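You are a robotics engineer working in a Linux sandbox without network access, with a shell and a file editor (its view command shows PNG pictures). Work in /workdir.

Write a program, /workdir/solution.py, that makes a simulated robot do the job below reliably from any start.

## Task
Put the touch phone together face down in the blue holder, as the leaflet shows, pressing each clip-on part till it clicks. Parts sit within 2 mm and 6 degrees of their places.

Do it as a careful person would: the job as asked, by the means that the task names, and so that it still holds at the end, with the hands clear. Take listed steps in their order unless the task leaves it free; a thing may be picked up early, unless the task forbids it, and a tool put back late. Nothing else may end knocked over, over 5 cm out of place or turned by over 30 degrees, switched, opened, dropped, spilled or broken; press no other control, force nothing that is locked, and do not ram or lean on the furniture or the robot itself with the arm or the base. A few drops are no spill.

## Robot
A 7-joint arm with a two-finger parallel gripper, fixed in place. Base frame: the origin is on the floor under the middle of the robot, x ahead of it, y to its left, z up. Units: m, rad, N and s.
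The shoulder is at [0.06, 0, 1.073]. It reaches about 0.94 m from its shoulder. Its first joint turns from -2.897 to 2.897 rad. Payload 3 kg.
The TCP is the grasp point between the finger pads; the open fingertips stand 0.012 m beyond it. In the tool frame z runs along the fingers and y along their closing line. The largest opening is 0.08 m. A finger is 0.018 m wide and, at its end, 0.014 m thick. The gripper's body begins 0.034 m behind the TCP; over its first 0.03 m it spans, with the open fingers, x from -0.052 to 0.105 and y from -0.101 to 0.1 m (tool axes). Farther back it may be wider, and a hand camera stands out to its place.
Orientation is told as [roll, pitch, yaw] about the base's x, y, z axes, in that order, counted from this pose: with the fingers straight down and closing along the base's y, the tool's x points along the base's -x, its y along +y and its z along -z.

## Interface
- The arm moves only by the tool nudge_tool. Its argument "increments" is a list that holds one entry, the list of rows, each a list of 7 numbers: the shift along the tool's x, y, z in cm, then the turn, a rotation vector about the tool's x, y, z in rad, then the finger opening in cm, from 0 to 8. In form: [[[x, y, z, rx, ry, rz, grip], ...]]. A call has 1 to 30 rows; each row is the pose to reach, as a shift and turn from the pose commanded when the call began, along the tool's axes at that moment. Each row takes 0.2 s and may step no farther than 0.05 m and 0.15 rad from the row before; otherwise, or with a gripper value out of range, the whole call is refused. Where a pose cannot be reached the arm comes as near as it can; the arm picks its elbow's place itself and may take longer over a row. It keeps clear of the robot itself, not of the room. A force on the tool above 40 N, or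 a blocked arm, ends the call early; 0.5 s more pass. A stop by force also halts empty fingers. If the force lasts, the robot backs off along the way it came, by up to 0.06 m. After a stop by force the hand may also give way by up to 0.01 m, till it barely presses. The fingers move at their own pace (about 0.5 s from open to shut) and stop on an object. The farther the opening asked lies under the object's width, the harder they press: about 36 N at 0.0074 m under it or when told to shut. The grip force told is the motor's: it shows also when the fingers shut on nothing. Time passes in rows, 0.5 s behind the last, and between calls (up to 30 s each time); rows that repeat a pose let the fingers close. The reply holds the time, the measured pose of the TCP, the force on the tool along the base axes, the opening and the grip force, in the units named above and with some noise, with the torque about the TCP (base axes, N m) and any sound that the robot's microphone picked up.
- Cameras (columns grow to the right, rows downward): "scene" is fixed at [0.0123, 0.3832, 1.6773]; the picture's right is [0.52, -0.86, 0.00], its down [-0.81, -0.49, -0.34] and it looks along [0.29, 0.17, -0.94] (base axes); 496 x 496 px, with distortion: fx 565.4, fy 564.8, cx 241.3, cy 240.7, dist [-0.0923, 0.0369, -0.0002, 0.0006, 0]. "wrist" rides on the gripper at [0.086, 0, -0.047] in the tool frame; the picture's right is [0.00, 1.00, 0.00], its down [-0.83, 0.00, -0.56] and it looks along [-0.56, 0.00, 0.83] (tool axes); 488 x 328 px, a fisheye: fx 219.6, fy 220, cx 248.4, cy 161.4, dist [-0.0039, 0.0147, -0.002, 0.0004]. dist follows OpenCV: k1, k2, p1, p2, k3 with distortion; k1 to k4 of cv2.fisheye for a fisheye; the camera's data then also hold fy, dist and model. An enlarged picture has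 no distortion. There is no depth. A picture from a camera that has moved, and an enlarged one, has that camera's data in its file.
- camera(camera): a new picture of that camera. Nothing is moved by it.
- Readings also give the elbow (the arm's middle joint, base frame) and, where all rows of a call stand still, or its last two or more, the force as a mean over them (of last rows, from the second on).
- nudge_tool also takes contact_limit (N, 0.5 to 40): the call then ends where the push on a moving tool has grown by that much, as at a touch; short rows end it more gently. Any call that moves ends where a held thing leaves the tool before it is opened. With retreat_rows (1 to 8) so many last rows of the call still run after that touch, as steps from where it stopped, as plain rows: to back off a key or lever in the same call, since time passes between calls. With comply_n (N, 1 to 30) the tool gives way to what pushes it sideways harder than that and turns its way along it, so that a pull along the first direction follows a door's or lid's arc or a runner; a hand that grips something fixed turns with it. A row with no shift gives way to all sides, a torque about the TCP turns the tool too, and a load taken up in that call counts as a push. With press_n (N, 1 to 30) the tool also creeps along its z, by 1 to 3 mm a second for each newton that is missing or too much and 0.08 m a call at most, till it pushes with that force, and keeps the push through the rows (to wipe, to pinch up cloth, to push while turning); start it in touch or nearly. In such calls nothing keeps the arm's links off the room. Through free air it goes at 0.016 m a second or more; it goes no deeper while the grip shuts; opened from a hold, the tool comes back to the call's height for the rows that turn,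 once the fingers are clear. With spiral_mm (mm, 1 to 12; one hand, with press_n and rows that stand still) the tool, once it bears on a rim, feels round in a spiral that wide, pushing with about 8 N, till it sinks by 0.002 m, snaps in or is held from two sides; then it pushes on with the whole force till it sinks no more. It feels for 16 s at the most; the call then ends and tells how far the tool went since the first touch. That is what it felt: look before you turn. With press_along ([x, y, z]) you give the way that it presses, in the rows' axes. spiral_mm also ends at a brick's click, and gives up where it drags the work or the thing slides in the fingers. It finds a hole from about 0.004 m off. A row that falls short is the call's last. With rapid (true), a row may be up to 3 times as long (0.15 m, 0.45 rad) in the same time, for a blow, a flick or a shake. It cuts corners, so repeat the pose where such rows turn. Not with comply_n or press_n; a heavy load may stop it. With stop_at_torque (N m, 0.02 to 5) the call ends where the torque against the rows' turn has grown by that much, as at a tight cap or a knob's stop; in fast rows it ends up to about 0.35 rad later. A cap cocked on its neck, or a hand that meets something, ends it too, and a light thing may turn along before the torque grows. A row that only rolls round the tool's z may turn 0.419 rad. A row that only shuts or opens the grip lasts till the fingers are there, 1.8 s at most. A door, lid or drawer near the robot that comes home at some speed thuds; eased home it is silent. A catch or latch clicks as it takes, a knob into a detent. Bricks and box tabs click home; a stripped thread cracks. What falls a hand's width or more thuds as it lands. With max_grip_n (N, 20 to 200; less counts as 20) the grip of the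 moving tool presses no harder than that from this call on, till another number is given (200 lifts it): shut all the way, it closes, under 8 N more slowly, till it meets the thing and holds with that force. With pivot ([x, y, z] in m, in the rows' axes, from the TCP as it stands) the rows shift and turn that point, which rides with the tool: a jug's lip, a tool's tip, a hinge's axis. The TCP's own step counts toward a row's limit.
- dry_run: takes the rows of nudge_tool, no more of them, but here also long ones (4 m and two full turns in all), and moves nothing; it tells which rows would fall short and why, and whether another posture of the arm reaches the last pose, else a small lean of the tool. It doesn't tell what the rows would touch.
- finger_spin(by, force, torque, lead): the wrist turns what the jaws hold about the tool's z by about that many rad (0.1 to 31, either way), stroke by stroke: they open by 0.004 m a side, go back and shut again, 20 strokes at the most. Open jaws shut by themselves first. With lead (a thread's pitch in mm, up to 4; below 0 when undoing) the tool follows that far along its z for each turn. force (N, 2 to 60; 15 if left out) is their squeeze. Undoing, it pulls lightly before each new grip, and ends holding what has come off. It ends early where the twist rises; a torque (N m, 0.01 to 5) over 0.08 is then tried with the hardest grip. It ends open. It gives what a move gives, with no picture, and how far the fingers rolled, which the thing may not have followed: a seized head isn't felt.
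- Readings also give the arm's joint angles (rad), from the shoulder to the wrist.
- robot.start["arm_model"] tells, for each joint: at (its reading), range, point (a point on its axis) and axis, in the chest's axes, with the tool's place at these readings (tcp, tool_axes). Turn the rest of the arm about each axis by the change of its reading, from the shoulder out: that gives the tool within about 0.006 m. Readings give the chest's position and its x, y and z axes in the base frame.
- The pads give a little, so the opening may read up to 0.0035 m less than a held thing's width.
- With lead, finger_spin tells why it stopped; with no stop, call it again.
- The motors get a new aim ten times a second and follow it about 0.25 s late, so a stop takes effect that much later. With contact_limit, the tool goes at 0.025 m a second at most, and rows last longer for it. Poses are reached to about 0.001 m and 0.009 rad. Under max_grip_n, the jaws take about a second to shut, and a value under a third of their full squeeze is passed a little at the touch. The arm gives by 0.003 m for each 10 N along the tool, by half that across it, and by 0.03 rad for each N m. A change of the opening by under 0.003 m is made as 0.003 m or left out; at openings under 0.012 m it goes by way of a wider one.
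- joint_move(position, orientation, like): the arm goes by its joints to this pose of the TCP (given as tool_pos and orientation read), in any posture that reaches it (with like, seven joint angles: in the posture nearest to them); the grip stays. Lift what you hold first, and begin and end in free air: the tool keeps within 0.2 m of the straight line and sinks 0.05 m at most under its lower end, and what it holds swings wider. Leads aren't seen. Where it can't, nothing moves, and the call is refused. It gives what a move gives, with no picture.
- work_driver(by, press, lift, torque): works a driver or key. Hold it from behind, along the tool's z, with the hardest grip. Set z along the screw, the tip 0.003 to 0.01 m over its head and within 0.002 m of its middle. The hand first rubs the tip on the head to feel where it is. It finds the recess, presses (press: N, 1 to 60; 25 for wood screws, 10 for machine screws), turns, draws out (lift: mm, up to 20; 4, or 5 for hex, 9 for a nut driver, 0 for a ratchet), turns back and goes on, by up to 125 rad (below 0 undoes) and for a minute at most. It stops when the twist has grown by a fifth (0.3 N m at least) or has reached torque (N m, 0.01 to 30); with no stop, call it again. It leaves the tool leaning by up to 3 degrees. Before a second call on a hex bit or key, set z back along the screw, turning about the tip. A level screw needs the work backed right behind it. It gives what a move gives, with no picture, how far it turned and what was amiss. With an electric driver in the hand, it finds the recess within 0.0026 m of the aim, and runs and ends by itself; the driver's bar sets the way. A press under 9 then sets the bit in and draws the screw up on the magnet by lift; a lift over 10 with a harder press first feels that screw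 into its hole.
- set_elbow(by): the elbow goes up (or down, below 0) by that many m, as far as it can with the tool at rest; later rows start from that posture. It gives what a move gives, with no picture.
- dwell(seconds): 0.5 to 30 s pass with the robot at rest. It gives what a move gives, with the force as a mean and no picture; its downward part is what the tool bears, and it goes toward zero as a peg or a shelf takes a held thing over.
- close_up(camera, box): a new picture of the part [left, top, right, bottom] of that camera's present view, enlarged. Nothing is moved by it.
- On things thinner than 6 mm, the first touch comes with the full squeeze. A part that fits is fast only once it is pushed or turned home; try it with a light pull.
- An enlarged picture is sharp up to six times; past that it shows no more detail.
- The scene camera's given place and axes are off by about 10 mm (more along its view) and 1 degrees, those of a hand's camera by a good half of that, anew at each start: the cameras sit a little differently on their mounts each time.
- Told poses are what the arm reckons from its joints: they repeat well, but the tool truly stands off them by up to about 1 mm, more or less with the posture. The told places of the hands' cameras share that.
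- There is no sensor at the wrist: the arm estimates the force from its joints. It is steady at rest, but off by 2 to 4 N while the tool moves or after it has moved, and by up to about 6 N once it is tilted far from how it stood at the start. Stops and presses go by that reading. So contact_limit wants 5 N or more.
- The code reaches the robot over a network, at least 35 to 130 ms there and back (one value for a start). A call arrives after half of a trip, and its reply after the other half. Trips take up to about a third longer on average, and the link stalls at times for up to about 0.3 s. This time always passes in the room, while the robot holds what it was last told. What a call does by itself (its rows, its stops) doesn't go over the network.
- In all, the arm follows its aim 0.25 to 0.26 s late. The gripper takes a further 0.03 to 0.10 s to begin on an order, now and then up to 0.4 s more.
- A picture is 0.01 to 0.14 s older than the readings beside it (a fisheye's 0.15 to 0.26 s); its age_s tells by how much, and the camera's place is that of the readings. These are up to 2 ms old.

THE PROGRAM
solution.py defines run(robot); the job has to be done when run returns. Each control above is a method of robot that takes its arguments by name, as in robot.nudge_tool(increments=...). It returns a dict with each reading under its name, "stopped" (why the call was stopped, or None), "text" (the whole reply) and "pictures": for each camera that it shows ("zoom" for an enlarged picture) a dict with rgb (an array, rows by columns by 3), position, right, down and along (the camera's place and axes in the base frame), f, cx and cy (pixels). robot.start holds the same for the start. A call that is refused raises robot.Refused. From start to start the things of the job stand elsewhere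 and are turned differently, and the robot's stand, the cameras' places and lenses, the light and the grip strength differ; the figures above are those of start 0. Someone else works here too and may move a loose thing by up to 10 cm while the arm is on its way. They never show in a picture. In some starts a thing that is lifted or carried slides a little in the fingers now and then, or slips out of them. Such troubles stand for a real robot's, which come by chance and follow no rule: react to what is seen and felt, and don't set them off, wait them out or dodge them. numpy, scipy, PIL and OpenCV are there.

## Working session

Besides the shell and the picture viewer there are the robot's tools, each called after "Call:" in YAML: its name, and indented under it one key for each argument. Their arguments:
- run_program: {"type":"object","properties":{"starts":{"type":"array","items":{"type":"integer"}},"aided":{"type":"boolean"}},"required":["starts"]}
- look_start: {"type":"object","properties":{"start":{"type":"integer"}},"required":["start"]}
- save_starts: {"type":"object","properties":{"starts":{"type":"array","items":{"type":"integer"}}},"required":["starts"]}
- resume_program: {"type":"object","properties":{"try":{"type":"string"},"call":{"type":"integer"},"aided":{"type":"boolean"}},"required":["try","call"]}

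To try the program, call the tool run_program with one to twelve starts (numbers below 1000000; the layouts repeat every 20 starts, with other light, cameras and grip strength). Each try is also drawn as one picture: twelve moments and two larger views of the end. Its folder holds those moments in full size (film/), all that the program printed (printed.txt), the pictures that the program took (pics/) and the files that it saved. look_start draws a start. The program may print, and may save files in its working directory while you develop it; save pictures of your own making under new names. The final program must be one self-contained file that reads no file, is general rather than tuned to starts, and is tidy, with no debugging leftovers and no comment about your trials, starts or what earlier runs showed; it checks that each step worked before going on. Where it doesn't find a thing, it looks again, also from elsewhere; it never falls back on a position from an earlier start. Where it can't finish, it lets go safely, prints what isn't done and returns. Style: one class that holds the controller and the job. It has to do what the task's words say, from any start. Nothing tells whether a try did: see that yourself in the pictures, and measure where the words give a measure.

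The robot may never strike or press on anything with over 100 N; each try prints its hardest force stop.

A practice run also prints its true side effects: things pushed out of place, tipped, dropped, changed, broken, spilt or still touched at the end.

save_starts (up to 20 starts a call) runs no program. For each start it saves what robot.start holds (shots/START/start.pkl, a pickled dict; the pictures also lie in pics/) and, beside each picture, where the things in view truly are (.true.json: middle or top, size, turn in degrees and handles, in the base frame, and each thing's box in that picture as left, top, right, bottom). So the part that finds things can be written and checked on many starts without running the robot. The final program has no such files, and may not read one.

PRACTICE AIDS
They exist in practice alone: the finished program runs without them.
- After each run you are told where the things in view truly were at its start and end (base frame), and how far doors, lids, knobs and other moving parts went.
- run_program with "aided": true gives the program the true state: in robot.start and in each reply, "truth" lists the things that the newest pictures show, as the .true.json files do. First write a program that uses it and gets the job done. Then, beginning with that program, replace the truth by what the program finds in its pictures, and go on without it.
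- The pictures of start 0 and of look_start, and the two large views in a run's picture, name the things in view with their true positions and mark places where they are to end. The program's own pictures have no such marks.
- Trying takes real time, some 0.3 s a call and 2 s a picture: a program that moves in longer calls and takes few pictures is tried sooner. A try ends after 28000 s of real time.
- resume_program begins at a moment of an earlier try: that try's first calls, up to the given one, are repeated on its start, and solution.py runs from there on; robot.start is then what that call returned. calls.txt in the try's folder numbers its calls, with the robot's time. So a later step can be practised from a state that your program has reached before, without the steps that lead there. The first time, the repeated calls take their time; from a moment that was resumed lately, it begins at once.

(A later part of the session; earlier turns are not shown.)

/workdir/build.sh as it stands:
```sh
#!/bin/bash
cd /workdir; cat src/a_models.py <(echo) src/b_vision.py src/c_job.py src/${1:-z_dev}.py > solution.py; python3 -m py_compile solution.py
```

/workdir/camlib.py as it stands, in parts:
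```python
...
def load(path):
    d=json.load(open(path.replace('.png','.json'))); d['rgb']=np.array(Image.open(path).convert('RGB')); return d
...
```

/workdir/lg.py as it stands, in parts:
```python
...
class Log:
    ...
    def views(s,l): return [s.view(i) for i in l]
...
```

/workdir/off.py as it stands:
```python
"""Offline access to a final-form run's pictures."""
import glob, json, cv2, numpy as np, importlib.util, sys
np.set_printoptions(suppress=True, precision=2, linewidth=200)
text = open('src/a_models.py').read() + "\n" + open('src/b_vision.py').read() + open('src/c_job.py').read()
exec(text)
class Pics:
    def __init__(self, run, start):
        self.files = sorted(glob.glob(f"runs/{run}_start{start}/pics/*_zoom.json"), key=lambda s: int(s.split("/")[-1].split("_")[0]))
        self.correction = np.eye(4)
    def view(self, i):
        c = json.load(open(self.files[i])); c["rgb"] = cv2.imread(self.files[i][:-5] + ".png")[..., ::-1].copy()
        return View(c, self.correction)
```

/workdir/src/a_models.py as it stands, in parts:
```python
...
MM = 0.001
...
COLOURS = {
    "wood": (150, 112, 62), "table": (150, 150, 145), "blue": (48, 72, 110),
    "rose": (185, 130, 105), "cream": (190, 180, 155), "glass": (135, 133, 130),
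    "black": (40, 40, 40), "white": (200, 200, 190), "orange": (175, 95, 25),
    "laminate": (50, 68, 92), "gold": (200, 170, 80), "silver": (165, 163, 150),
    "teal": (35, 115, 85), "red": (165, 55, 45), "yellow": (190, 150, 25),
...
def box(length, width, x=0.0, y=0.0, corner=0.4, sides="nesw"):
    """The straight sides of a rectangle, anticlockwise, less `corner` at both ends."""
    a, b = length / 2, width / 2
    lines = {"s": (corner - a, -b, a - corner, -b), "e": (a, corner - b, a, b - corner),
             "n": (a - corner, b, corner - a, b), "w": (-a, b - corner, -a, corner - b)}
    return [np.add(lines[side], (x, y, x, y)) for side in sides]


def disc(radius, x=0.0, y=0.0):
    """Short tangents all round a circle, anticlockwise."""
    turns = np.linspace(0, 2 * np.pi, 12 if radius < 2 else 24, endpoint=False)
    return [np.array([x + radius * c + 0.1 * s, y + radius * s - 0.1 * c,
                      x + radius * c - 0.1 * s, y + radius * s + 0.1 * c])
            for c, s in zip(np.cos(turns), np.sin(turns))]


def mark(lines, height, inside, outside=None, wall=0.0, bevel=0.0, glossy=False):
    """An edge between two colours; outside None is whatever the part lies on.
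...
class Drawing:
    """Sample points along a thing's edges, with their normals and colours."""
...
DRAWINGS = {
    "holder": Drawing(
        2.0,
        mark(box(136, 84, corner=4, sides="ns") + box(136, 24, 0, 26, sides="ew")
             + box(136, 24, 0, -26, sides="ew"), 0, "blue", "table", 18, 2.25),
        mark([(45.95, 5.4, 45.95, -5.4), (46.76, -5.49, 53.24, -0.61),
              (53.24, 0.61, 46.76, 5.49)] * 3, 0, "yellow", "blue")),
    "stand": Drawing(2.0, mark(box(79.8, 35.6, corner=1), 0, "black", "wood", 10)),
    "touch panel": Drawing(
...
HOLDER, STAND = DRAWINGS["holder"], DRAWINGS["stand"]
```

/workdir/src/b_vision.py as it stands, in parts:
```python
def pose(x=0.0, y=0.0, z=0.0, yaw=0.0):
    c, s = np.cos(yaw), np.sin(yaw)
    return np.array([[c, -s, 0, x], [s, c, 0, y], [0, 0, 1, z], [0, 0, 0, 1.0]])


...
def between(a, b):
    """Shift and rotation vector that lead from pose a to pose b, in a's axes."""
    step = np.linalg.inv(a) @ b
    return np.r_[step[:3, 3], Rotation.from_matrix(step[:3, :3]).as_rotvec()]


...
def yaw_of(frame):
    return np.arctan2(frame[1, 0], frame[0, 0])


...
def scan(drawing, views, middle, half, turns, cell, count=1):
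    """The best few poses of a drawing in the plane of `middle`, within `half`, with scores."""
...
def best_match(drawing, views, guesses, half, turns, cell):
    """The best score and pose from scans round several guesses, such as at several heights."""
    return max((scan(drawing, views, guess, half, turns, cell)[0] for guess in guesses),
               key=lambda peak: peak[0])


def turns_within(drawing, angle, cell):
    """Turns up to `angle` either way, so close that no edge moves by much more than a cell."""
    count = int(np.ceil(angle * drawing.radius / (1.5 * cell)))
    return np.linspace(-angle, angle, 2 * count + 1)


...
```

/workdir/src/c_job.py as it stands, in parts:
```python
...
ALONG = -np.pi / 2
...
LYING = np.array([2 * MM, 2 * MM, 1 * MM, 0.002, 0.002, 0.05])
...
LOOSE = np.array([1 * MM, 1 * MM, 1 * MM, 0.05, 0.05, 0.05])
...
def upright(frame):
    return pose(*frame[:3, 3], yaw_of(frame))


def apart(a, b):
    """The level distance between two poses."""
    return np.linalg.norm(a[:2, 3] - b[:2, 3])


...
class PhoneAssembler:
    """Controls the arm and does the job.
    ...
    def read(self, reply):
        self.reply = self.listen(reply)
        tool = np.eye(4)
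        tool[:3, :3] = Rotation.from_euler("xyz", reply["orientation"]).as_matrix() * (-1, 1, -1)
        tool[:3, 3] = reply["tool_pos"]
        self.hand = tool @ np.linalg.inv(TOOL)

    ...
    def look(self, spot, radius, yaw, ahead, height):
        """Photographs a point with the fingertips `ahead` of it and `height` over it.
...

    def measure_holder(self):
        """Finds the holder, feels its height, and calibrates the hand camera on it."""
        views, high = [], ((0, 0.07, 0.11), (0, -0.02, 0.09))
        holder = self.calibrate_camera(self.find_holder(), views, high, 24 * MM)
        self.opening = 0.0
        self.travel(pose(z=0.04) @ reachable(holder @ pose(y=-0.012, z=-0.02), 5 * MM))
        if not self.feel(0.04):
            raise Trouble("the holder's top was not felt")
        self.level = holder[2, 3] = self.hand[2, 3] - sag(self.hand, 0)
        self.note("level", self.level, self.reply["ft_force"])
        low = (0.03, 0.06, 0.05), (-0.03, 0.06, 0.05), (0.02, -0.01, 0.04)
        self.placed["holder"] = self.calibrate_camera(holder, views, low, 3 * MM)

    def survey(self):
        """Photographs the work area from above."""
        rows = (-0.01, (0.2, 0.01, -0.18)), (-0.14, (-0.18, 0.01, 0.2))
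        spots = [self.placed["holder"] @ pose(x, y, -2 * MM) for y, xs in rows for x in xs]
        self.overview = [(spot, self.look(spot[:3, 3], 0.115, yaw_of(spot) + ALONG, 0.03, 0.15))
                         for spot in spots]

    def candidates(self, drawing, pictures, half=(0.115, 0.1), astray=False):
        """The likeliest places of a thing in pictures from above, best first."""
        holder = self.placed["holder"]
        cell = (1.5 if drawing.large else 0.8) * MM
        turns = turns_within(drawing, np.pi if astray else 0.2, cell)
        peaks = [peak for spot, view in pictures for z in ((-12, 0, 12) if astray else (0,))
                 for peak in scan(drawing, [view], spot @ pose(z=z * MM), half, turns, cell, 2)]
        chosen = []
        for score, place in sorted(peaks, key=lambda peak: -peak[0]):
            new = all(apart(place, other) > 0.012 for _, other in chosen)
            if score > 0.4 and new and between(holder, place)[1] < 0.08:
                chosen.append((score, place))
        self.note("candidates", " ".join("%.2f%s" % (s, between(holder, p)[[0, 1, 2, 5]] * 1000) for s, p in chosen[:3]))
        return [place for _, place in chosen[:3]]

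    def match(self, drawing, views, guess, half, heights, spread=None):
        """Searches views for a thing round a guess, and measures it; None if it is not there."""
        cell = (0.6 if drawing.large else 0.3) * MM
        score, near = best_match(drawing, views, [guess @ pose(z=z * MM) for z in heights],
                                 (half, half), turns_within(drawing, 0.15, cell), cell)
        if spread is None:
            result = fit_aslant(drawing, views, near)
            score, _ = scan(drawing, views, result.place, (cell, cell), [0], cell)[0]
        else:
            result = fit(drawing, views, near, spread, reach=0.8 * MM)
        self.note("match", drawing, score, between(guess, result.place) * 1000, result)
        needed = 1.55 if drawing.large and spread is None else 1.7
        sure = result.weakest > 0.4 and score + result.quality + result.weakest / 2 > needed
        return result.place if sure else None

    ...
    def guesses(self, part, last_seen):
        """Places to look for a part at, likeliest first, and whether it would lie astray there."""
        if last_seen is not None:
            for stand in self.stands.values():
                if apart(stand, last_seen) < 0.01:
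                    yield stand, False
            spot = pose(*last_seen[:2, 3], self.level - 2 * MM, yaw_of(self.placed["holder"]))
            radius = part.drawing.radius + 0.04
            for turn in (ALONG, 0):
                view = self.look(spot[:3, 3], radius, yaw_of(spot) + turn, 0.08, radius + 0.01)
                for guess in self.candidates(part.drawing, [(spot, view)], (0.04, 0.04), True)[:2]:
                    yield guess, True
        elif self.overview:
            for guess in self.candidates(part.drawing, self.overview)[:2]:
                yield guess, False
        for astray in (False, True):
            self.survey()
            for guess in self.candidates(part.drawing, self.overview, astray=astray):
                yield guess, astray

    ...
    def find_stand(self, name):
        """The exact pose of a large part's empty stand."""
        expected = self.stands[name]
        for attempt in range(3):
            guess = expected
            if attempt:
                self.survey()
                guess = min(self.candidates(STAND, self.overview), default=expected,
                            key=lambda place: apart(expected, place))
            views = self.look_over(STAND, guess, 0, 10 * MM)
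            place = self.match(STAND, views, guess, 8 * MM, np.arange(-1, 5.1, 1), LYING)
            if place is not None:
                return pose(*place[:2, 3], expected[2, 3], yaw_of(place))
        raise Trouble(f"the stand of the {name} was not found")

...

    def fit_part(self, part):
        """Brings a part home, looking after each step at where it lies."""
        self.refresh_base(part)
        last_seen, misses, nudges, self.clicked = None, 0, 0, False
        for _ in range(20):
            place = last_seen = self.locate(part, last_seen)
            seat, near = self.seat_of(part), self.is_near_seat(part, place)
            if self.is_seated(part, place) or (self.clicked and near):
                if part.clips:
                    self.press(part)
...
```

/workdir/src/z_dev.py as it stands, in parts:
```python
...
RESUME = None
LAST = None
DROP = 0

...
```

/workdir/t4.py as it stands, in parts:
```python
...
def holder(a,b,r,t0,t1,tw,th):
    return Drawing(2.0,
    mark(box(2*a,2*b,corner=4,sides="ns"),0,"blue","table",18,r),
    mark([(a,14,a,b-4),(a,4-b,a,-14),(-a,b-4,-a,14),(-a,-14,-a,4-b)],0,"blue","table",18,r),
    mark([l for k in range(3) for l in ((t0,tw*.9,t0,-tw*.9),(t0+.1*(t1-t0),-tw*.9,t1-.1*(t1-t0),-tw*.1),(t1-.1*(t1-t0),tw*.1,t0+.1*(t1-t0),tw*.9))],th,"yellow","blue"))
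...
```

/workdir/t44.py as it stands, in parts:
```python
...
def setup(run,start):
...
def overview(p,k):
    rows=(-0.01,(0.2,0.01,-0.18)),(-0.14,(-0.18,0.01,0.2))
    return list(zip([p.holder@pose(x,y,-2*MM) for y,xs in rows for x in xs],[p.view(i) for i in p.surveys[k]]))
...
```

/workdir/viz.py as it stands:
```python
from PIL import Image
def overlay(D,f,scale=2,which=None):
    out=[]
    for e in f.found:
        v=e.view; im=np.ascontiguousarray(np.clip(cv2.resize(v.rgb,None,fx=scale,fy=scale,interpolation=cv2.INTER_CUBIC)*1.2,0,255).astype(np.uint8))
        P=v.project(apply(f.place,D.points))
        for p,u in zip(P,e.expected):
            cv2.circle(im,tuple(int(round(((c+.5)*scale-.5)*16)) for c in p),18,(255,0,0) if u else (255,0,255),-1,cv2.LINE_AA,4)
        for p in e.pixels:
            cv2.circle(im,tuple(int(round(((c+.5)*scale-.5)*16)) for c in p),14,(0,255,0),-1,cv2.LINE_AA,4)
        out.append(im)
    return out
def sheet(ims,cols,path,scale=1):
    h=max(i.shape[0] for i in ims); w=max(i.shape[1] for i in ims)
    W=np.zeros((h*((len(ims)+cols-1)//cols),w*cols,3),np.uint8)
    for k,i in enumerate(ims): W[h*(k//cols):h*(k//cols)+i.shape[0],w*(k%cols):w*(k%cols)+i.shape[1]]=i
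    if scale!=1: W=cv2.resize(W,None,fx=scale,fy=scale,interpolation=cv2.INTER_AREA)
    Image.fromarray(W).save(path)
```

View /workdir/pics/o.png

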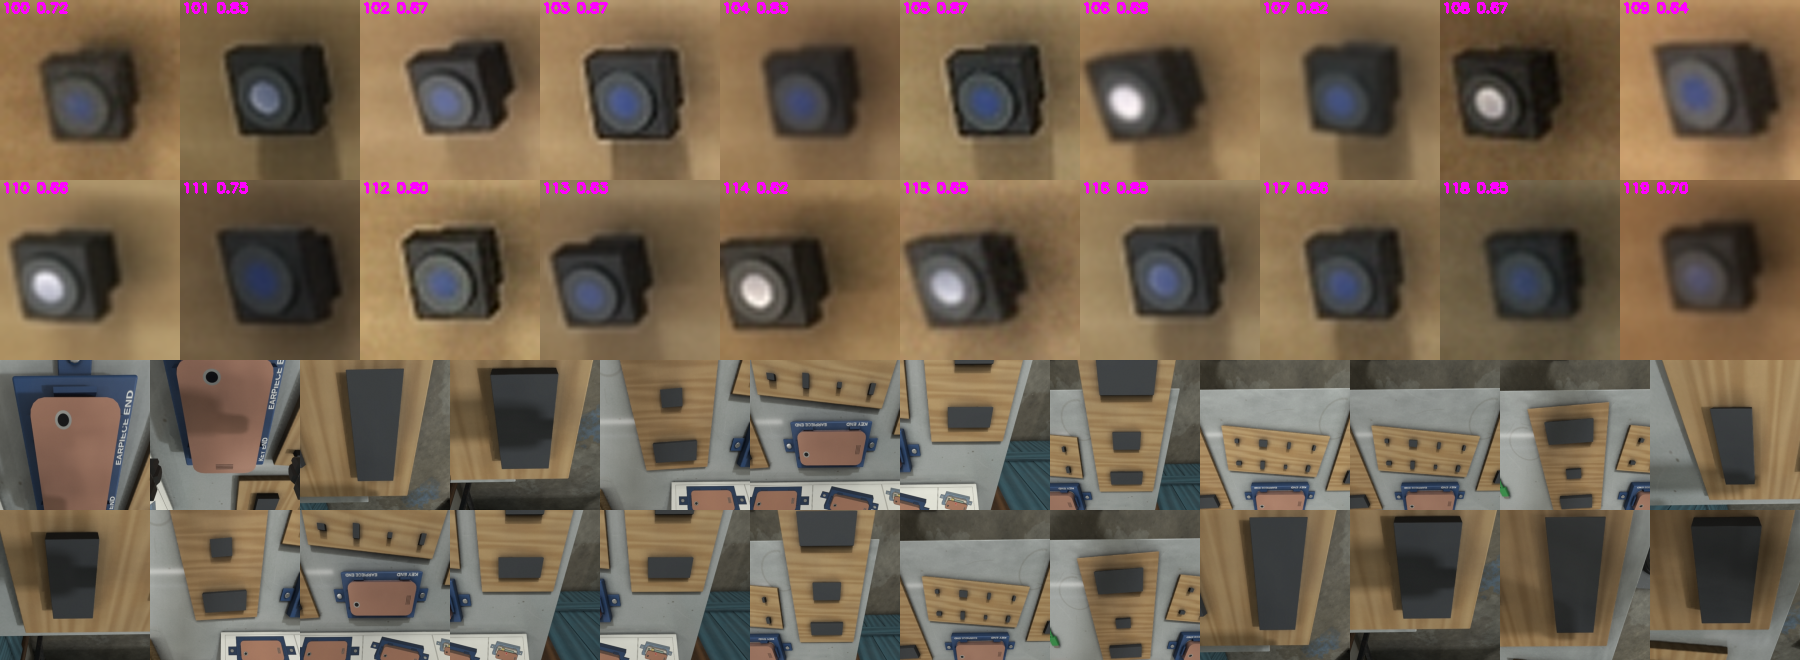

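```bash
cd /workdir && grep -h "match stand" runs/0{24,25,31,32,36,37}_start*/out.txt | python3 -c "
import sys,re,numpy as np
v=[]
for l in sys.stdin:
    m=re.search(r'stand ([\d.]+) \[(.*)\] q=([\d.]+) w=([\d.]+)',l); v.append([float(m.group(1)),float(m.group(3)),*map(float,m.group(2).split())])
v=np.array(v); np.set_printoptions(precision=2,suppress=True); print(len(v)); print(np.percentile(np.c_[v[:,:5],v[:,0]+1.5*v[:,1]],[0,3,10,50,100],axis=0))
"
cat > t47.py <<'E'
from t44 import *
exec(open('/workdir/viz.py').read())
p=setup("038",107); job=PhoneAssembler.__new__(PhoneAssembler)
job.note=lambda *w: print("  ",*[("q%.2f w%.2f n=%s"%(x.quality,x.weakest,[int(e.expected.sum()) for e in x.found]) if isinstance(x,Fit) else "" if isinstance(x,Drawing) else x) for x in w])
def spot(i,z=0.756):
    v=p.view(i); h,w=v.rgb.shape[:2]; a=v.frame[:3,:3]@((w/2-v.lens["cx"])/v.lens["f"],(h/2-v.lens["cy"])/v.lens["f"],1)
    return v.frame[:3,3]+a*(z-v.frame[2,3])/a[2]
for i in (157,175,177):
    g=pose(*spot(i),np.radians(-45 if i<177 else -42))
    _,g=best_match(STAND,[p.view(i),p.view(i+1)],[g],(0.02,0.02),[0],MM)
    for dz in (-1,0,1): print(i,dz,end=""); job.match(STAND,[p.view(i),p.view(i+1)],pose(z=dz*MM)@g,8*MM,np.arange(-1,5.1,1),LYING)
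E
python3 t47.py; grep -n "^def " viz.py
```

```text
178
[[ 0.44  0.14 -5.6  -1.57 -0.1   0.65]
 [ 0.65  0.73 -2.26 -0.43  0.37  1.8 ]
 [ 0.69  0.78 -0.4  -0.15  0.52  1.88]
 [ 0.73  0.83 -0.09  0.1   0.92  1.98]
 [ 0.79  1.    7.91  9.    4.63  2.27]]
157 -1   match  0.6800826787948608 [-1.63 -0.11  1.   -0.15 -2.86 -6.73] q0.80 w0.80 n=[112, 95]
157 0   match  0.6800826787948608 [-1.63 -0.11  0.   -0.15 -2.86 -6.73] q0.80 w0.80 n=[112, 95]
157 1   match  0.6800826787948608 [-1.63 -0.11 -1.   -0.15 -2.86 -6.73] q0.80 w0.80 n=[112, 95]
175 -1   match  0.6994301676750183 [-0.93  0.03  1.82  0.05 -0.97 -7.05] q0.79 w0.79 n=[112, 95]
175 0   match  0.6994301676750183 [-0.93  0.03  0.82  0.05 -0.97 -7.05] q0.79 w0.79 n=[112, 95]
175 1   match  0.6994301676750183 [-0.93  0.03 -0.18  0.05 -0.97 -7.05] q0.79 w0.79 n=[112, 95]
177 -1   match  0.7705717086791992 [-3.54  0.01  5.19 -0.26 -0.91  4.07] q0.83 w0.83 n=[112, 95]
177 0   match  0.7705717086791992 [-3.54  0.01  4.19 -0.26 -0.91  4.07] q0.83 w0.83 n=[112, 95]
177 1   match  0.7705717086791992 [-3.54  0.01  3.19 -0.26 -0.91  4.07] q0.83 w0.83 n=[112, 95]
2:def overlay(D,f,scale=2,which=None):
13:def sheet(ims,cols,path,scale=1):
```

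```bash
cd /workdir && cat >> t47.py <<'E'
print("---")
g0=pose(*spot(157),np.radians(-45)); rng=np.random.default_rng(0); fits=[]
def note(*w): fits.append((w[2],w[4]))
job.note=note
for k in range(40):
    job.match(STAND,[p.view(157),p.view(158)],g0@pose(*rng.normal(0,[1,1,0.5])*MM,rng.normal(0,0.01)),8*MM,np.arange(-1,5.1,1),LYING)
fits.sort(key=lambda f:f[1].quality)
for s,f in fits[:4]+fits[-2:]: print("%.2f %.2f"%(s,f.quality),between(g0,f.place)*1000)
sheet(overlay(STAND,fits[0][1],1)+overlay(STAND,fits[-1][1],1),4,"pics/o.png")
E
python3 t47.py | sed -n '/---/,$p'; sed -n 2,20p viz.py
```

```text
---
0.68 0.63 [ 1.27 -0.04  0.7  -0.01  0.33 -7.61]
0.69 0.63 [ 1.29 -0.04  0.7  -0.01  0.33 -7.59]
0.69 0.64 [ 1.02 -0.04  0.69 -0.01  0.17 -7.52]
0.69 0.64 [ 1.24 -0.04  0.71 -0.01  0.26 -7.54]
0.69 0.80 [-2.63 -0.11 -0.   -0.15 -2.82 -6.73]
0.69 0.80 [-2.63 -0.11  0.01 -0.14 -2.86 -6.74]
def overlay(D,f,scale=2,which=None):
    out=[]
    for e in f.found:
        v=e.view; im=np.ascontiguousarray(np.clip(cv2.resize(v.rgb,None,fx=scale,fy=scale,interpolation=cv2.INTER_CUBIC)*1.2,0,255).astype(np.uint8))
        P=v.project(apply(f.place,D.points))
        for p,u in zip(P,e.expected):
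            cv2.circle(im,tuple(int(round(((c+.5)*scale-.5)*16)) for c in p),18,(255,0,0) if u else (255,0,255),-1,cv2.LINE_AA,4)
        for p in e.pixels:
            cv2.circle(im,tuple(int(round(((c+.5)*scale-.5)*16)) for c in p),14,(0,255,0),-1,cv2.LINE_AA,4)
        out.append(im)
    return out
def sheet(ims,cols,path,scale=1):
    h=max(i.shape[0] for i in ims); w=max(i.shape[1] for i in ims)
    W=np.zeros((h*((len(ims)+cols-1)//cols),w*cols,3),np.uint8)
    for k,i in enumerate(ims): W[h*(k//cols):h*(k//cols)+i.shape[0],w*(k%cols):w*(k%cols)+i.shape[1]]=i
    if scale!=1: W=cv2.resize(W,None,fx=scale,fy=scale,interpolation=cv2.INTER_AREA)
    Image.fromarray(W).save(path)
```

View /workdir/pics/o.png

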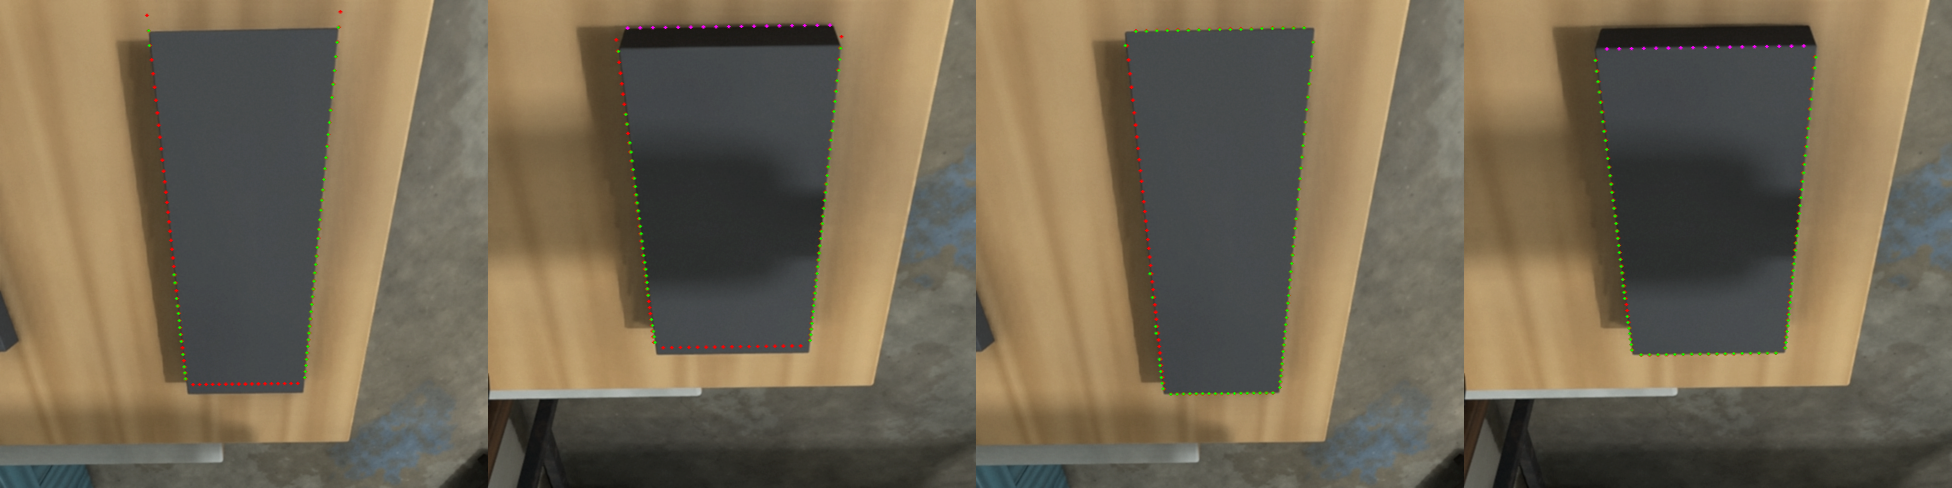

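```bash
cd /workdir && sed -i 's/mark(box(79.8, 35.6, corner=1), 0, "black", "wood", 10)/mark(box(79.8, 35.6, corner=1), 0, "black", None, 10)/' src/a_models.py && cat > t48.py <<'E'
from t44 import *
import re
body=mark(box(9,9,corner=0.7),5.0,"black",None,5.0); lens=mark(disc(1.63)*2,7.1,"lens","grey",glossy=True)
COLOURS["glint"]=(75,85,125); COLOURS["glint2"]=(100,108,145)
l2=mark(disc(1.63)*2,7.1,"glint","grey",glossy=True); l3=mark(disc(1.63)*2,7.1,"glint2","grey",glossy=True)
V={"1:2":Drawing(0.6,body,lens,lens),"1:1":Drawing(0.6,body,lens),"2:1":Drawing(0.6,body,body,lens),"1:0":Drawing(0.6,body),
   "1:1g":Drawing(0.6,body,l2),"1:2g":Drawing(0.6,body,l2,l2),"1:1:1g":Drawing(0.6,body,lens,l3)}
if sys.argv[1]=="survey":
    where=pickle.load(open("/tmp/where.pkl","rb")); res={k:[] for k in V}
    for st,(run,k,q) in where.items():
        p=setup(run,st); ov=overview(p,k)
        for name,D in V.items():
            peaks=sorted([pk for s,v in ov for pk in scan(D,[v],s,(0.115,0.1),turns_within(D,0.2,0.0008),0.0008,3) if between(p.holder,pk[1])[1]<0.08],key=lambda a:-a[0])
            t=next((s for s,x in peaks if apart(x,q)<0.005),0); f=next(s for s,x in peaks if apart(x,q)>0.012); res[name].append((t,t-f))
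    for n,v in res.items(): v=np.array(v); print(n,"true",np.sort(v[:,0])[[0,1,2,10]],"margin",np.sort(v[:,1])[[0,1,2,10]])
else:
    exec(open('/workdir/lg.py').read().split("np.set_printoptions(suppress=True,precision=2,linewidth=190)")[1])
    job=PhoneAssembler.__new__(PhoneAssembler); res={}
    for d in sorted(sum((glob.glob(f"runs/{r}_start*") for r in ("024","025","031","032")),[])):
        L=Log(d[5:8]+":"+d.split("start")[1])
        for kind,name,place,nums in L.fits:
            if kind=="match" and name=="camera":
                seat=apart(place,L.placed["holder"])<0.06; views=L.views(nums); g=upright(place)@pose(0.4*MM,-0.3*MM,-1.3*MM*seat)
                for n,D in V.items():
                    if n=="1:0": continue
                    job.note=lambda *w: res.setdefault((n,seat),[]).append((w[2]+w[4].quality+w[4].weakest/2,w[4].weakest,apart(w[4].place,place)*1000))
                    job.match(D,views,g,4*MM,np.arange(0,4.1,0.7),LOOSE) if seat else job.match(D,views,g,6*MM,np.arange(-1.6,1.7,0.8),LYING)
    for n,v in res.items(): v=np.array(v); print(n,len(v),"sum",np.sort(v[:,0])[[0,1,2,3,18]],"weak",np.sort(v[:,1])[:3],"err",np.sort(v[:,2])[-3:])
E
export OMP_NUM_THREADS=1; python3 t48.py survey > /tmp/a.txt & python3 t48.py close; wait; cat /tmp/a.txt
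```

```text
('1:2', np.False_) 45 sum [0.27 0.51 0.51 0.74 2.27] weak [0.05 0.13 0.13] err [4.42 7.37 7.45]
('1:1', np.False_) 45 sum [0.35 0.61 0.66 0.76 2.23] weak [0.1  0.22 0.22] err [3.74 5.39 6.18]
('2:1', np.False_) 45 sum [0.52 0.56 0.8  0.83 2.21] weak [0.02 0.06 0.14] err [2.65 3.08 6.34]
('1:1g', np.False_) 45 sum [0.47 0.6  0.71 0.79 2.02] weak [0.1 0.1 0.1] err [2.56 4.85 7.34]
('1:2g', np.False_) 45 sum [0.49 0.56 0.66 0.72 1.63] weak [0.1  0.14 0.15] err [4.85 5.55 7.19]
('1:1:1g', np.False_) 45 sum [0.46 0.55 0.59 0.69 2.07] weak [0.13 0.14 0.14] err [4.89 5.55 7.19]
('1:2', np.True_) 46 sum [0.72 0.9  1.03 1.11 2.07] weak [0.22 0.3  0.42] err [0.89 1.67 1.98]
('1:1', np.True_) 46 sum [0.81 0.86 1.08 1.15 2.  ] weak [0.18 0.27 0.44] err [1.31 1.52 1.72]
('2:1', np.True_) 46 sum [0.83 0.87 0.97 1.29 1.93] weak [0.06 0.18 0.38] err [1.25 1.92 2.2 ]
('1:1g', np.True_) 46 sum [1.05 1.14 1.17 1.2  1.55] weak [0.38 0.39 0.42] err [2.39 2.43 2.43]
('1:2g', np.True_) 46 sum [1.17 1.23 1.23 1.28 1.58] weak [0.34 0.39 0.43] err [2.45 2.46 2.5 ]
('1:1:1g', np.True_) 46 sum [1.01 1.06 1.08 1.19 1.9 ] weak [0.34 0.43 0.43] err [1.01 1.12 1.92]
1:2 true [0.  0.  0.  0.6] margin [-0.5  -0.49 -0.48  0.1 ]
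1:1 true [0.   0.   0.   0.63] margin [-0.48 -0.48 -0.48  0.14]
2:1 true [0.   0.46 0.47 0.67] margin [-0.53 -0.11 -0.08  0.13]
1:0 true [0.61 0.64 0.66 0.76] margin [-0.14 -0.12 -0.11  0.02]
1:1g true [0.   0.   0.61 0.72] margin [-0.64 -0.64 -0.03  0.1 ]
1:2g true [0.   0.   0.61 0.75] margin [-0.63 -0.63 -0.02  0.12]
1:1:1g true [0.   0.   0.49 0.65] margin [-0.51 -0.48 -0.02  0.14]
```

```bash
cd /workdir && cat > t49.py <<'E'
from t44 import *
body=mark(box(9,9,corner=0.7),5.0,"black",None,5.0); lens=mark(disc(1.63)*2,7.1,"lens","grey",glossy=True)
COLOURS["glint"]=(75,85,125); COLOURS["glint2"]=(125,128,155)
l2=mark(disc(1.63)*2,7.1,"glint","grey",glossy=True); l3=mark(disc(1.63)*2,7.1,"glint2","grey",glossy=True); lw=mark(disc(1.63)*2,7.1,"white","grey",glossy=True)
V={"1:0":Drawing(0.6,body),"2:1g":Drawing(0.6,body,body,l2),"2:1g2":Drawing(0.6,body,body,l3),"1:1g2":Drawing(0.6,body,l3),"2:1:1w":Drawing(0.6,body,body,lens,lw),"1:1:1w":Drawing(0.6,body,lens,lw)}
where=pickle.load(open("/tmp/where.pkl","rb")); res={k:[] for k in V}
for st,(run,k,q) in where.items():
    p=setup(run,st); ov=overview(p,k)
    for name,D in V.items():
        peaks=sorted([pk for s,v in ov for pk in scan(D,[v],s,(0.115,0.1),turns_within(D,0.2,0.0008),0.0008,4) if between(p.holder,pk[1])[1]<0.08],key=lambda a:-a[0])
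        t=next((s for s,x in peaks if apart(x,q)<0.005),0); f,x=next((s,x) for s,x in peaks if apart(x,q)>0.012); res[name].append((t,t-f,st,*between(p.holder,x)[:2]*1000,*between(p.holder,q)[:2]*1000))
for n,v in res.items():
    v=np.array(v); print(n,"true",np.sort(v[:,0])[[0,1,2,10]],"margin",np.sort(v[:,1])[[0,1,2,10]],*v[np.argsort(v[:,1])[:3],2:].round().astype(int))
E
python3 t49.py
```

```text
1:0 true [0.61 0.64 0.66 0.76] margin [-0.14 -0.12 -0.11  0.02] [ 114   44    8   76 -161] [ 108   45    9   75 -153] [ 115   44    9   86 -162]
2:1g true [0.   0.   0.6  0.72] margin [-0.67 -0.64 -0.07  0.08] [ 114   45    8   76 -161] [ 113   44    9   78 -133] [ 115   45    9   86 -162]
2:1g2 true [0.   0.62 0.66 0.72] margin [-0.7  -0.05 -0.01  0.08] [ 114   45    8   76 -161] [ 109   44    9   93 -171] [ 108   46    8   75 -153]
1:1g2 true [0.   0.   0.61 0.73] margin [-0.71 -0.69 -0.06  0.05] [ 113   76  -93   78 -133] [ 114   45    8   76 -161] [ 111   77 -134   83 -174]
2:1:1w true [0.   0.   0.55 0.6 ] margin [-0.54 -0.53  0.04  0.09] [ 113   83  -93   78 -133] [ 114   45    8   76 -161] [ 112   73 -110   71 -149]
1:1:1w true [0.   0.   0.52 0.56] margin [-0.52 -0.49  0.02  0.07] [ 113   76  -93   78 -133] [ 114   76 -122   76 -161] [ 112   73 -110   71 -149]
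```

```bash
cd /workdir && sed -i 's/apart(x,q)<0.005/apart(x,q)<0.011/; s/ if between(p.holder,pk\[1\])\[1\]<0.08\]/ if between(p.holder,pk[1])[1]<0.08 and not np.all(np.abs(between(p.holder,pk[1])[:2])<(0.105,0.05))]/; s/^V={/V={"1:2":Drawing(0.6,body,lens,lens),"1:1":Drawing(0.6,body,lens),"2:1":Drawing(0.6,body,body,lens),/; s/0.0008,4)/0.0008,2)/' t49.py && python3 t49.py
```

```text
1:2 true [0.   0.   0.41 0.62] margin [-0.37 -0.37  0.    0.22] [ 108   59  -51   75 -153] [ 114  -75  -54   76 -161] [ 101   61  -50   79 -161]
1:1 true [0.   0.   0.48 0.67] margin [-0.43 -0.43  0.07  0.22] [ 108  -60 -143   75 -153] [ 114  -67 -162   76 -161] [ 101  -69 -164   79 -161]
2:1 true [0.   0.   0.55 0.68] margin [-0.53 -0.52  0.05  0.16] [ 114  -67 -162   76 -161] [ 108  -69 -144   75 -153] [ 113  -66 -138   78 -133]
1:0 true [0.   0.66 0.66 0.76] margin [-0.73 -0.05 -0.05  0.03] [ 114  -67 -162   76 -161] [ 109  226 -134   93 -171] [ 108  247 -168   75 -153]
2:1g true [0.57 0.62 0.64 0.73] margin [0.02 0.09 0.1  0.16] [ 114  -67 -162   76 -161] [ 108   76 -113   75 -153] [ 102   86  -95   94 -133]
2:1g2 true [0.62 0.63 0.66 0.72] margin [0.02 0.03 0.05 0.1 ] [ 111   77 -134   83 -174] [ 102   86  -95   94 -133] [ 114   75 -122   76 -161]
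1:1g2 true [0.   0.61 0.67 0.73] margin [-0.68 -0.    0.01  0.06] [ 111   77 -134   83 -174] [ 105   66 -110   71 -149] [ 109  100 -131   93 -171]
2:1:1w true [0.53 0.55 0.57 0.6 ] margin [0.04 0.05 0.05 0.09] [ 112   73 -110   71 -149] [ 114   76 -122   76 -161] [ 113   83  -93   78 -133]
1:1:1w true [0.52 0.53 0.54 0.57] margin [0.02 0.02 0.04 0.07] [ 112   73 -110   71 -149] [ 113   76  -93   78 -133] [ 100   67 -110   71 -149]
```

```bash
cd /workdir && python3 - <<'E'
s=open('src/c_job.py').read()
a=s.index("    def survey(self):"); b=s.index('        self.note("candidates"')
s=s[:a]+'''    def survey(self, slanting=False):
        """Photographs the work area from above, or more from the front, where glare differs."""
        rows = (-0.01, (0.2, 0.01, -0.18)), (-0.14, (-0.18, 0.01, 0.2))
        spots = [self.placed["holder"] @ pose(x, y, -2 * MM) for y, xs in rows for x in xs]
        ahead = -0.04 if slanting else 0.03
        self.overview = [(spot, self.look(spot[:3, 3], 0.115, yaw_of(spot) + ALONG, ahead, 0.15))
                         for spot in spots]

    def candidates(self, drawing, pictures, half=(0.115, 0.1), astray=False):
        """The likeliest places of a thing in pictures from above, best first.

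        One that is `astray` may lie at any height and turn, also on the holder.
        """
        cell = (1.5 if drawing.large else 0.8) * MM
        turns = turns_within(drawing, np.pi if astray else 0.2, cell)
        peaks = [peak for spot, view in pictures for z in ((-12, 0, 12) if astray else (0,))
                 for peak in scan(drawing, [view], spot @ pose(z=z * MM), half, turns, cell, 3)]
        chosen = []
        for score, place in sorted(peaks, key=lambda peak: -peak[0]):
            x, y = between(self.placed["holder"], place)[:2]
            possible = y < 0.08 and (astray or abs(x) > 0.11 or y < -0.06)
            if score > 0.4 and possible and all(apart(place, other) > 0.012 for other in chosen):
                chosen.append(place)
                if len(chosen) < 4: self.note("candidate", score, between(self.placed["holder"], place)[[0, 1, 2, 5]] * 1000)
        return chosen[:3]
'''+s[s.index("\n    def match(self"):]
s=s.replace('''        for astray in (False, True):
            self.survey()
''','''        for slanting, astray in ((False, False), (True, False), (False, True)):
            self.survey(slanting)
''')
s=s.replace('''            if attempt:
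                self.survey()
''','''            if attempt:
                self.survey(slanting=attempt > 1)
''')
open('src/c_job.py','w').write(s)
z=open('src/z_dev.py').read()
z=z.replace("LAST = None\n","LAST = 6\nSURVEYS = True\n")
z=z.replace("    def fit_part(self, part):\n","""    def measure_holder(self):
        super().measure_holder()
        for slanting in (True, False) if SURVEYS else ():
            self.survey(slanting)
            for name, drawing in list(DRAWINGS.items())[2:]:
                self.note("SEARCH", slanting, name)
                self.candidates(drawing, self.overview)

    def fit_part(self, part):
""")
open('src/z_dev.py','w').write(z)
E
sed -n '/def find_stand/,/def slide_tray/p' src/c_job.py; ./build.sh
```

```text
    def find_stand(self, name):
        """The exact pose of a large part's empty stand."""
        expected = self.stands[name]
        for attempt in range(3):
            guess = expected
            if attempt:
                self.survey(slanting=attempt > 1)
                guess = min(self.candidates(STAND, self.overview), default=expected,
                            key=lambda place: apart(expected, place))
            views = self.look_over(STAND, guess, 0, 10 * MM)
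            place = self.match(STAND, views, guess, 8 * MM, np.arange(-1, 5.1, 1), LYING)
            if place is not None:
                return pose(*place[:2, 3], expected[2, 3], yaw_of(place))
        raise Trouble(f"the stand of the {name} was not found")

    def slide_tray(self, name, way):
```

Call:
run_program:
  starts: [108,114,101,107]
  aided: true

```text
start 108: the program ran to its end; ended at 510 s after 306 calls; force stops 0; side effects: none; picture: runs/040_start108/film.png
truly, at the start (base frame, m): touch panel middle [0.132, 0.695, 0.76], turned -45.0 degrees; white display module middle [0.192, 0.754, 0.757], turned -45.0 degrees; earpiece middle [0.207, 0.607, 0.757], turned -49.0 degrees; home button middle [0.238, 0.57, 0.757], turned -49.0 degrees; main board middle [0.248, 0.811, 0.757], turned -45.0 degrees; ringer middle [0.24, 0.635, 0.758], turned -49.0 degrees; coin motor middle [0.271, 0.599, 0.758], turned -49.0 degrees; shield can middle [0.269, 0.534, 0.757], turned -49.0 degrees; square camera middle [0.3, 0.497, 0.76], turned -49.0 degrees; inner frame middle [0.402, 0.401, 0.759], turned -46.0 degrees; yellow sim card middle [0.303, 0.563, 0.756], turned -49.0 degrees; memory card middle [0.334, 0.526, 0.756], turned -49.0 degrees; teal battery middle [0.462, 0.459, 0.758], turned -46.0 degrees; rose gold cover middle [0.521, 0.517, 0.759], turned -46.0 degrees; green charging lead middle [0.56, 0.298, 0.742]; frame rest middle [0.462, 0.459, 0.75], turned -46.0 degrees
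truly, at the end (base frame, m): touch panel middle [0.35, 0.662, 0.762], turned -45.0 degrees; white display module middle [0.35, 0.662, 0.761], turned -45.0 degrees; main board middle [0.35, 0.662, 0.764], turned -45.0 degrees; ringer middle [0.24, 0.635, 0.758], turned -49.0 degrees; coin motor middle [0.271, 0.599, 0.758], turned -49.0 degrees; shield can middle [0.269, 0.534, 0.757], turned -49.0 degrees; square camera middle [0.387, 0.637, 0.767], turned -45.0 degrees; inner frame middle [0.402, 0.401, 0.759], turned -46.0 degrees; yellow sim card middle [0.303, 0.563, 0.756], turned -49.0 degrees; memory card middle [0.334, 0.526, 0.756], turned -49.0 degrees; teal battery middle [0.462, 0.459, 0.758], turned -46.0 degrees; rose gold cover middle [0.521, 0.517, 0.759], turned -46.0 degrees; small parts rest middle [0.27, 0.566, 0.748], turned -49.0 degrees; panel rest middle [0.191, 0.754, 0.748], turned -45.0 degrees; frame rest middle [0.462, 0.459, 0.75], turned -46.0 degrees; leaflet middle [0.479, 0.79, 0.873], turned -45.0 degrees

start 114: the program ran to its end; ended at 531 s after 316 calls; force stops 0; side effects: none; picture: runs/040_start114/film.png
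truly, at the start (base frame, m): touch panel middle [0.168, 0.73, 0.76], turned -45.0 degrees; white display module middle [0.227, 0.79, 0.757], turned -45.0 degrees; earpiece middle [0.228, 0.627, 0.757], turned -45.0 degrees; home button middle [0.262, 0.594, 0.757], turned -45.0 degrees; main board middle [0.284, 0.846, 0.757], turned -45.0 degrees; ringer middle [0.259, 0.659, 0.758], turned -45.0 degrees; coin motor middle [0.293, 0.625, 0.758], turned -45.0 degrees; shield can middle [0.297, 0.56, 0.757], turned -45.0 degrees; square camera middle [0.331, 0.526, 0.76], turned -45.0 degrees; inner frame middle [0.426, 0.457, 0.759], turned -49.0 degrees; yellow sim card middle [0.328, 0.591, 0.756], turned -45.0 degrees; memory card middle [0.362, 0.557, 0.756], turned -45.0 degrees; teal battery middle [0.49, 0.512, 0.758], turned -49.0 degrees; rose gold cover middle [0.552, 0.565, 0.759], turned -49.0 degrees; green charging lead middle [0.595, 0.334, 0.742]; red charging lead middle [0.673, 0.256, 0.742]
truly, at the end (base frame, m): touch panel middle [0.386, 0.698, 0.762], turned -45.0 degrees; white display module middle [0.387, 0.698, 0.761], turned -45.0 degrees; main board middle [0.387, 0.697, 0.764], turned -45.0 degrees; ringer middle [0.259, 0.659, 0.758], turned -45.0 degrees; coin motor middle [0.293, 0.625, 0.758], turned -45.0 degrees; shield can middle [0.297, 0.56, 0.757], turned -45.0 degrees; square camera middle [0.424, 0.672, 0.767], turned -45.0 degrees; inner frame middle [0.426, 0.457, 0.759], turned -49.0 degrees; yellow sim card middle [0.328, 0.591, 0.756], turned -45.0 degrees; memory card middle [0.362, 0.557, 0.756], turned -45.0 degrees; teal battery middle [0.49, 0.512, 0.758], turned -49.0 degrees; rose gold cover middle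 [0.552, 0.565, 0.759], turned -49.0 degrees; small parts rest middle [0.295, 0.592, 0.748], turned -45.0 degrees; panel rest middle [0.228, 0.789, 0.748], turned -45.0 degrees; frame rest middle [0.49, 0.512, 0.75], turned -49.0 degrees; leaflet middle [0.515, 0.826, 0.873], turned -45.0 degrees

start 101: the program ran to its end; ended at 613 s after 359 calls; force stops 0; side effects: none; picture: runs/040_start101/film.png
truly, at the start (base frame, m): touch panel middle [0.585, 0.348, 0.76], turned -90.0 degrees; white display module middle [0.669, 0.348, 0.757], turned -90.0 degrees; earpiece middle [0.554, 0.234, 0.757], turned -89.0 degrees; home button middle [0.554, 0.186, 0.757], turned -89.0 degrees; main board middle [0.749, 0.348, 0.757], turned -90.0 degrees; ringer middle [0.598, 0.234, 0.758], turned -89.0 degrees; coin motor middle [0.598, 0.186, 0.758], turned -89.0 degrees; shield can middle [0.555, 0.138, 0.757], turned -89.0 degrees; square camera middle [0.556, 0.09, 0.76], turned -89.0 degrees; inner frame middle [0.567, -0.038, 0.759], turned -89.0 degrees; yellow sim card middle [0.599, 0.138, 0.756], turned -89.0 degrees; memory card middle [0.6, 0.09, 0.756], turned -89.0 degrees; teal battery middle [0.651, -0.038, 0.758], turned -89.0 degrees; rose gold cover middle [0.733, -0.037, 0.759], turned -89.0 degrees
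truly, at the end (base frame, m): touch panel middle [0.716, 0.17, 0.762], turned -90.0 degrees; main board middle [0.716, 0.17, 0.764], turned -90.0 degrees; ringer middle [0.598, 0.235, 0.758], turned -89.0 degrees; coin motor middle [0.598, 0.187, 0.758], turned -89.0 degrees; shield can middle [0.555, 0.138, 0.757], turned -89.0 degrees; square camera middle [0.724, 0.126, 0.767], turned -90.0 degrees; inner frame middle [0.567, -0.038, 0.759], turned -89.0 degrees; yellow sim card middle [0.599, 0.139, 0.756], turned -89.0 degrees; memory card middle [0.6, 0.091, 0.756], turned -89.0 degrees; teal battery middle [0.651, -0.038, 0.758], turned -89.0 degrees; rose gold cover middle [0.733, -0.037, 0.759], turned -89.0 degrees; small parts rest middle [0.577, 0.163, 0.748], turned -89.0 degrees; panel rest middle [0.669, 0.348, 0.748], turned -90.0 degrees; frame rest middle [0.651, -0.038, 0.75], turned -89.0 degrees; leaflet middle [0.9, 0.154, 0.873], turned -90.0 degrees; green wide plug middle [0.696, -0.209, 0.744], turned -90.0 degrees

start 107: the program ran to its end; ended at 462 s after 271 calls; force stops 0; side effects: none; picture: runs/040_start107/film.png
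truly, at the start (base frame, m): touch panel middle [0.005, 0.715, 0.76], turned -45.0 degrees; white display module middle [0.064, 0.774, 0.757], turned -45.0 degrees; earpiece middle [0.111, 0.652, 0.757], turned -51.0 degrees; home button middle [0.141, 0.615, 0.757], turned -51.0 degrees; main board middle [0.121, 0.83, 0.757], turned -45.0 degrees; ringer middle [0.145, 0.68, 0.758], turned -51.0 degrees; coin motor middle [0.175, 0.643, 0.758], turned -51.0 degrees; shield can middle [0.171, 0.578, 0.757], turned -51.0 degrees; square camera middle [0.202, 0.541, 0.76], turned -51.0 degrees; inner frame middle [0.291, 0.447, 0.759], turned -42.0 degrees; yellow sim card middle [0.205, 0.606, 0.756], turned -51.0 degrees; memory card middle [0.236, 0.568, 0.756], turned -51.0 degrees; teal battery middle [0.347, 0.51, 0.758], turned -42.0 degrees; rose gold cover middle [0.402, 0.571, 0.759], turned -42.0 degrees; frame rest middle [0.347, 0.51, 0.75], turned -42.0 degrees; green wide plug middle [0.499, 0.415, 0.744], turned -45.0 degrees
truly, at the end (base frame, m): touch panel middle [0.245, 0.698, 0.762], turned -45.0 degrees; white display module middle [0.245, 0.698, 0.761], turned -45.0 degrees; main board middle [0.245, 0.698, 0.764], turned -45.0 degrees; ringer middle [0.145, 0.68, 0.758], turned -51.0 degrees; coin motor middle [0.175, 0.643, 0.758], turned -51.0 degrees; shield can middle [0.171, 0.578, 0.757], turned -51.0 degrees; square camera middle [0.281, 0.673, 0.767], turned -45.0 degrees; inner frame middle [0.291, 0.447, 0.759], turned -42.0 degrees; yellow sim card middle [0.205, 0.605, 0.756], turned -51.0 degrees; memory card middle [0.236, 0.568, 0.756], turned -51.0 degrees; teal battery middle [0.347, 0.51, 0.758], turned -42.0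 degrees; rose gold cover middle [0.402, 0.571, 0.759], turned -42.0 degrees; small parts rest middle [0.173, 0.61, 0.748], turned -51.0 degrees; panel rest middle [0.065, 0.774, 0.748], turned -45.0 degrees; frame rest middle [0.347, 0.51, 0.75], turned -42.0 degrees; leaflet middle [0.373, 0.826, 0.873], turned -45.0 degrees
```

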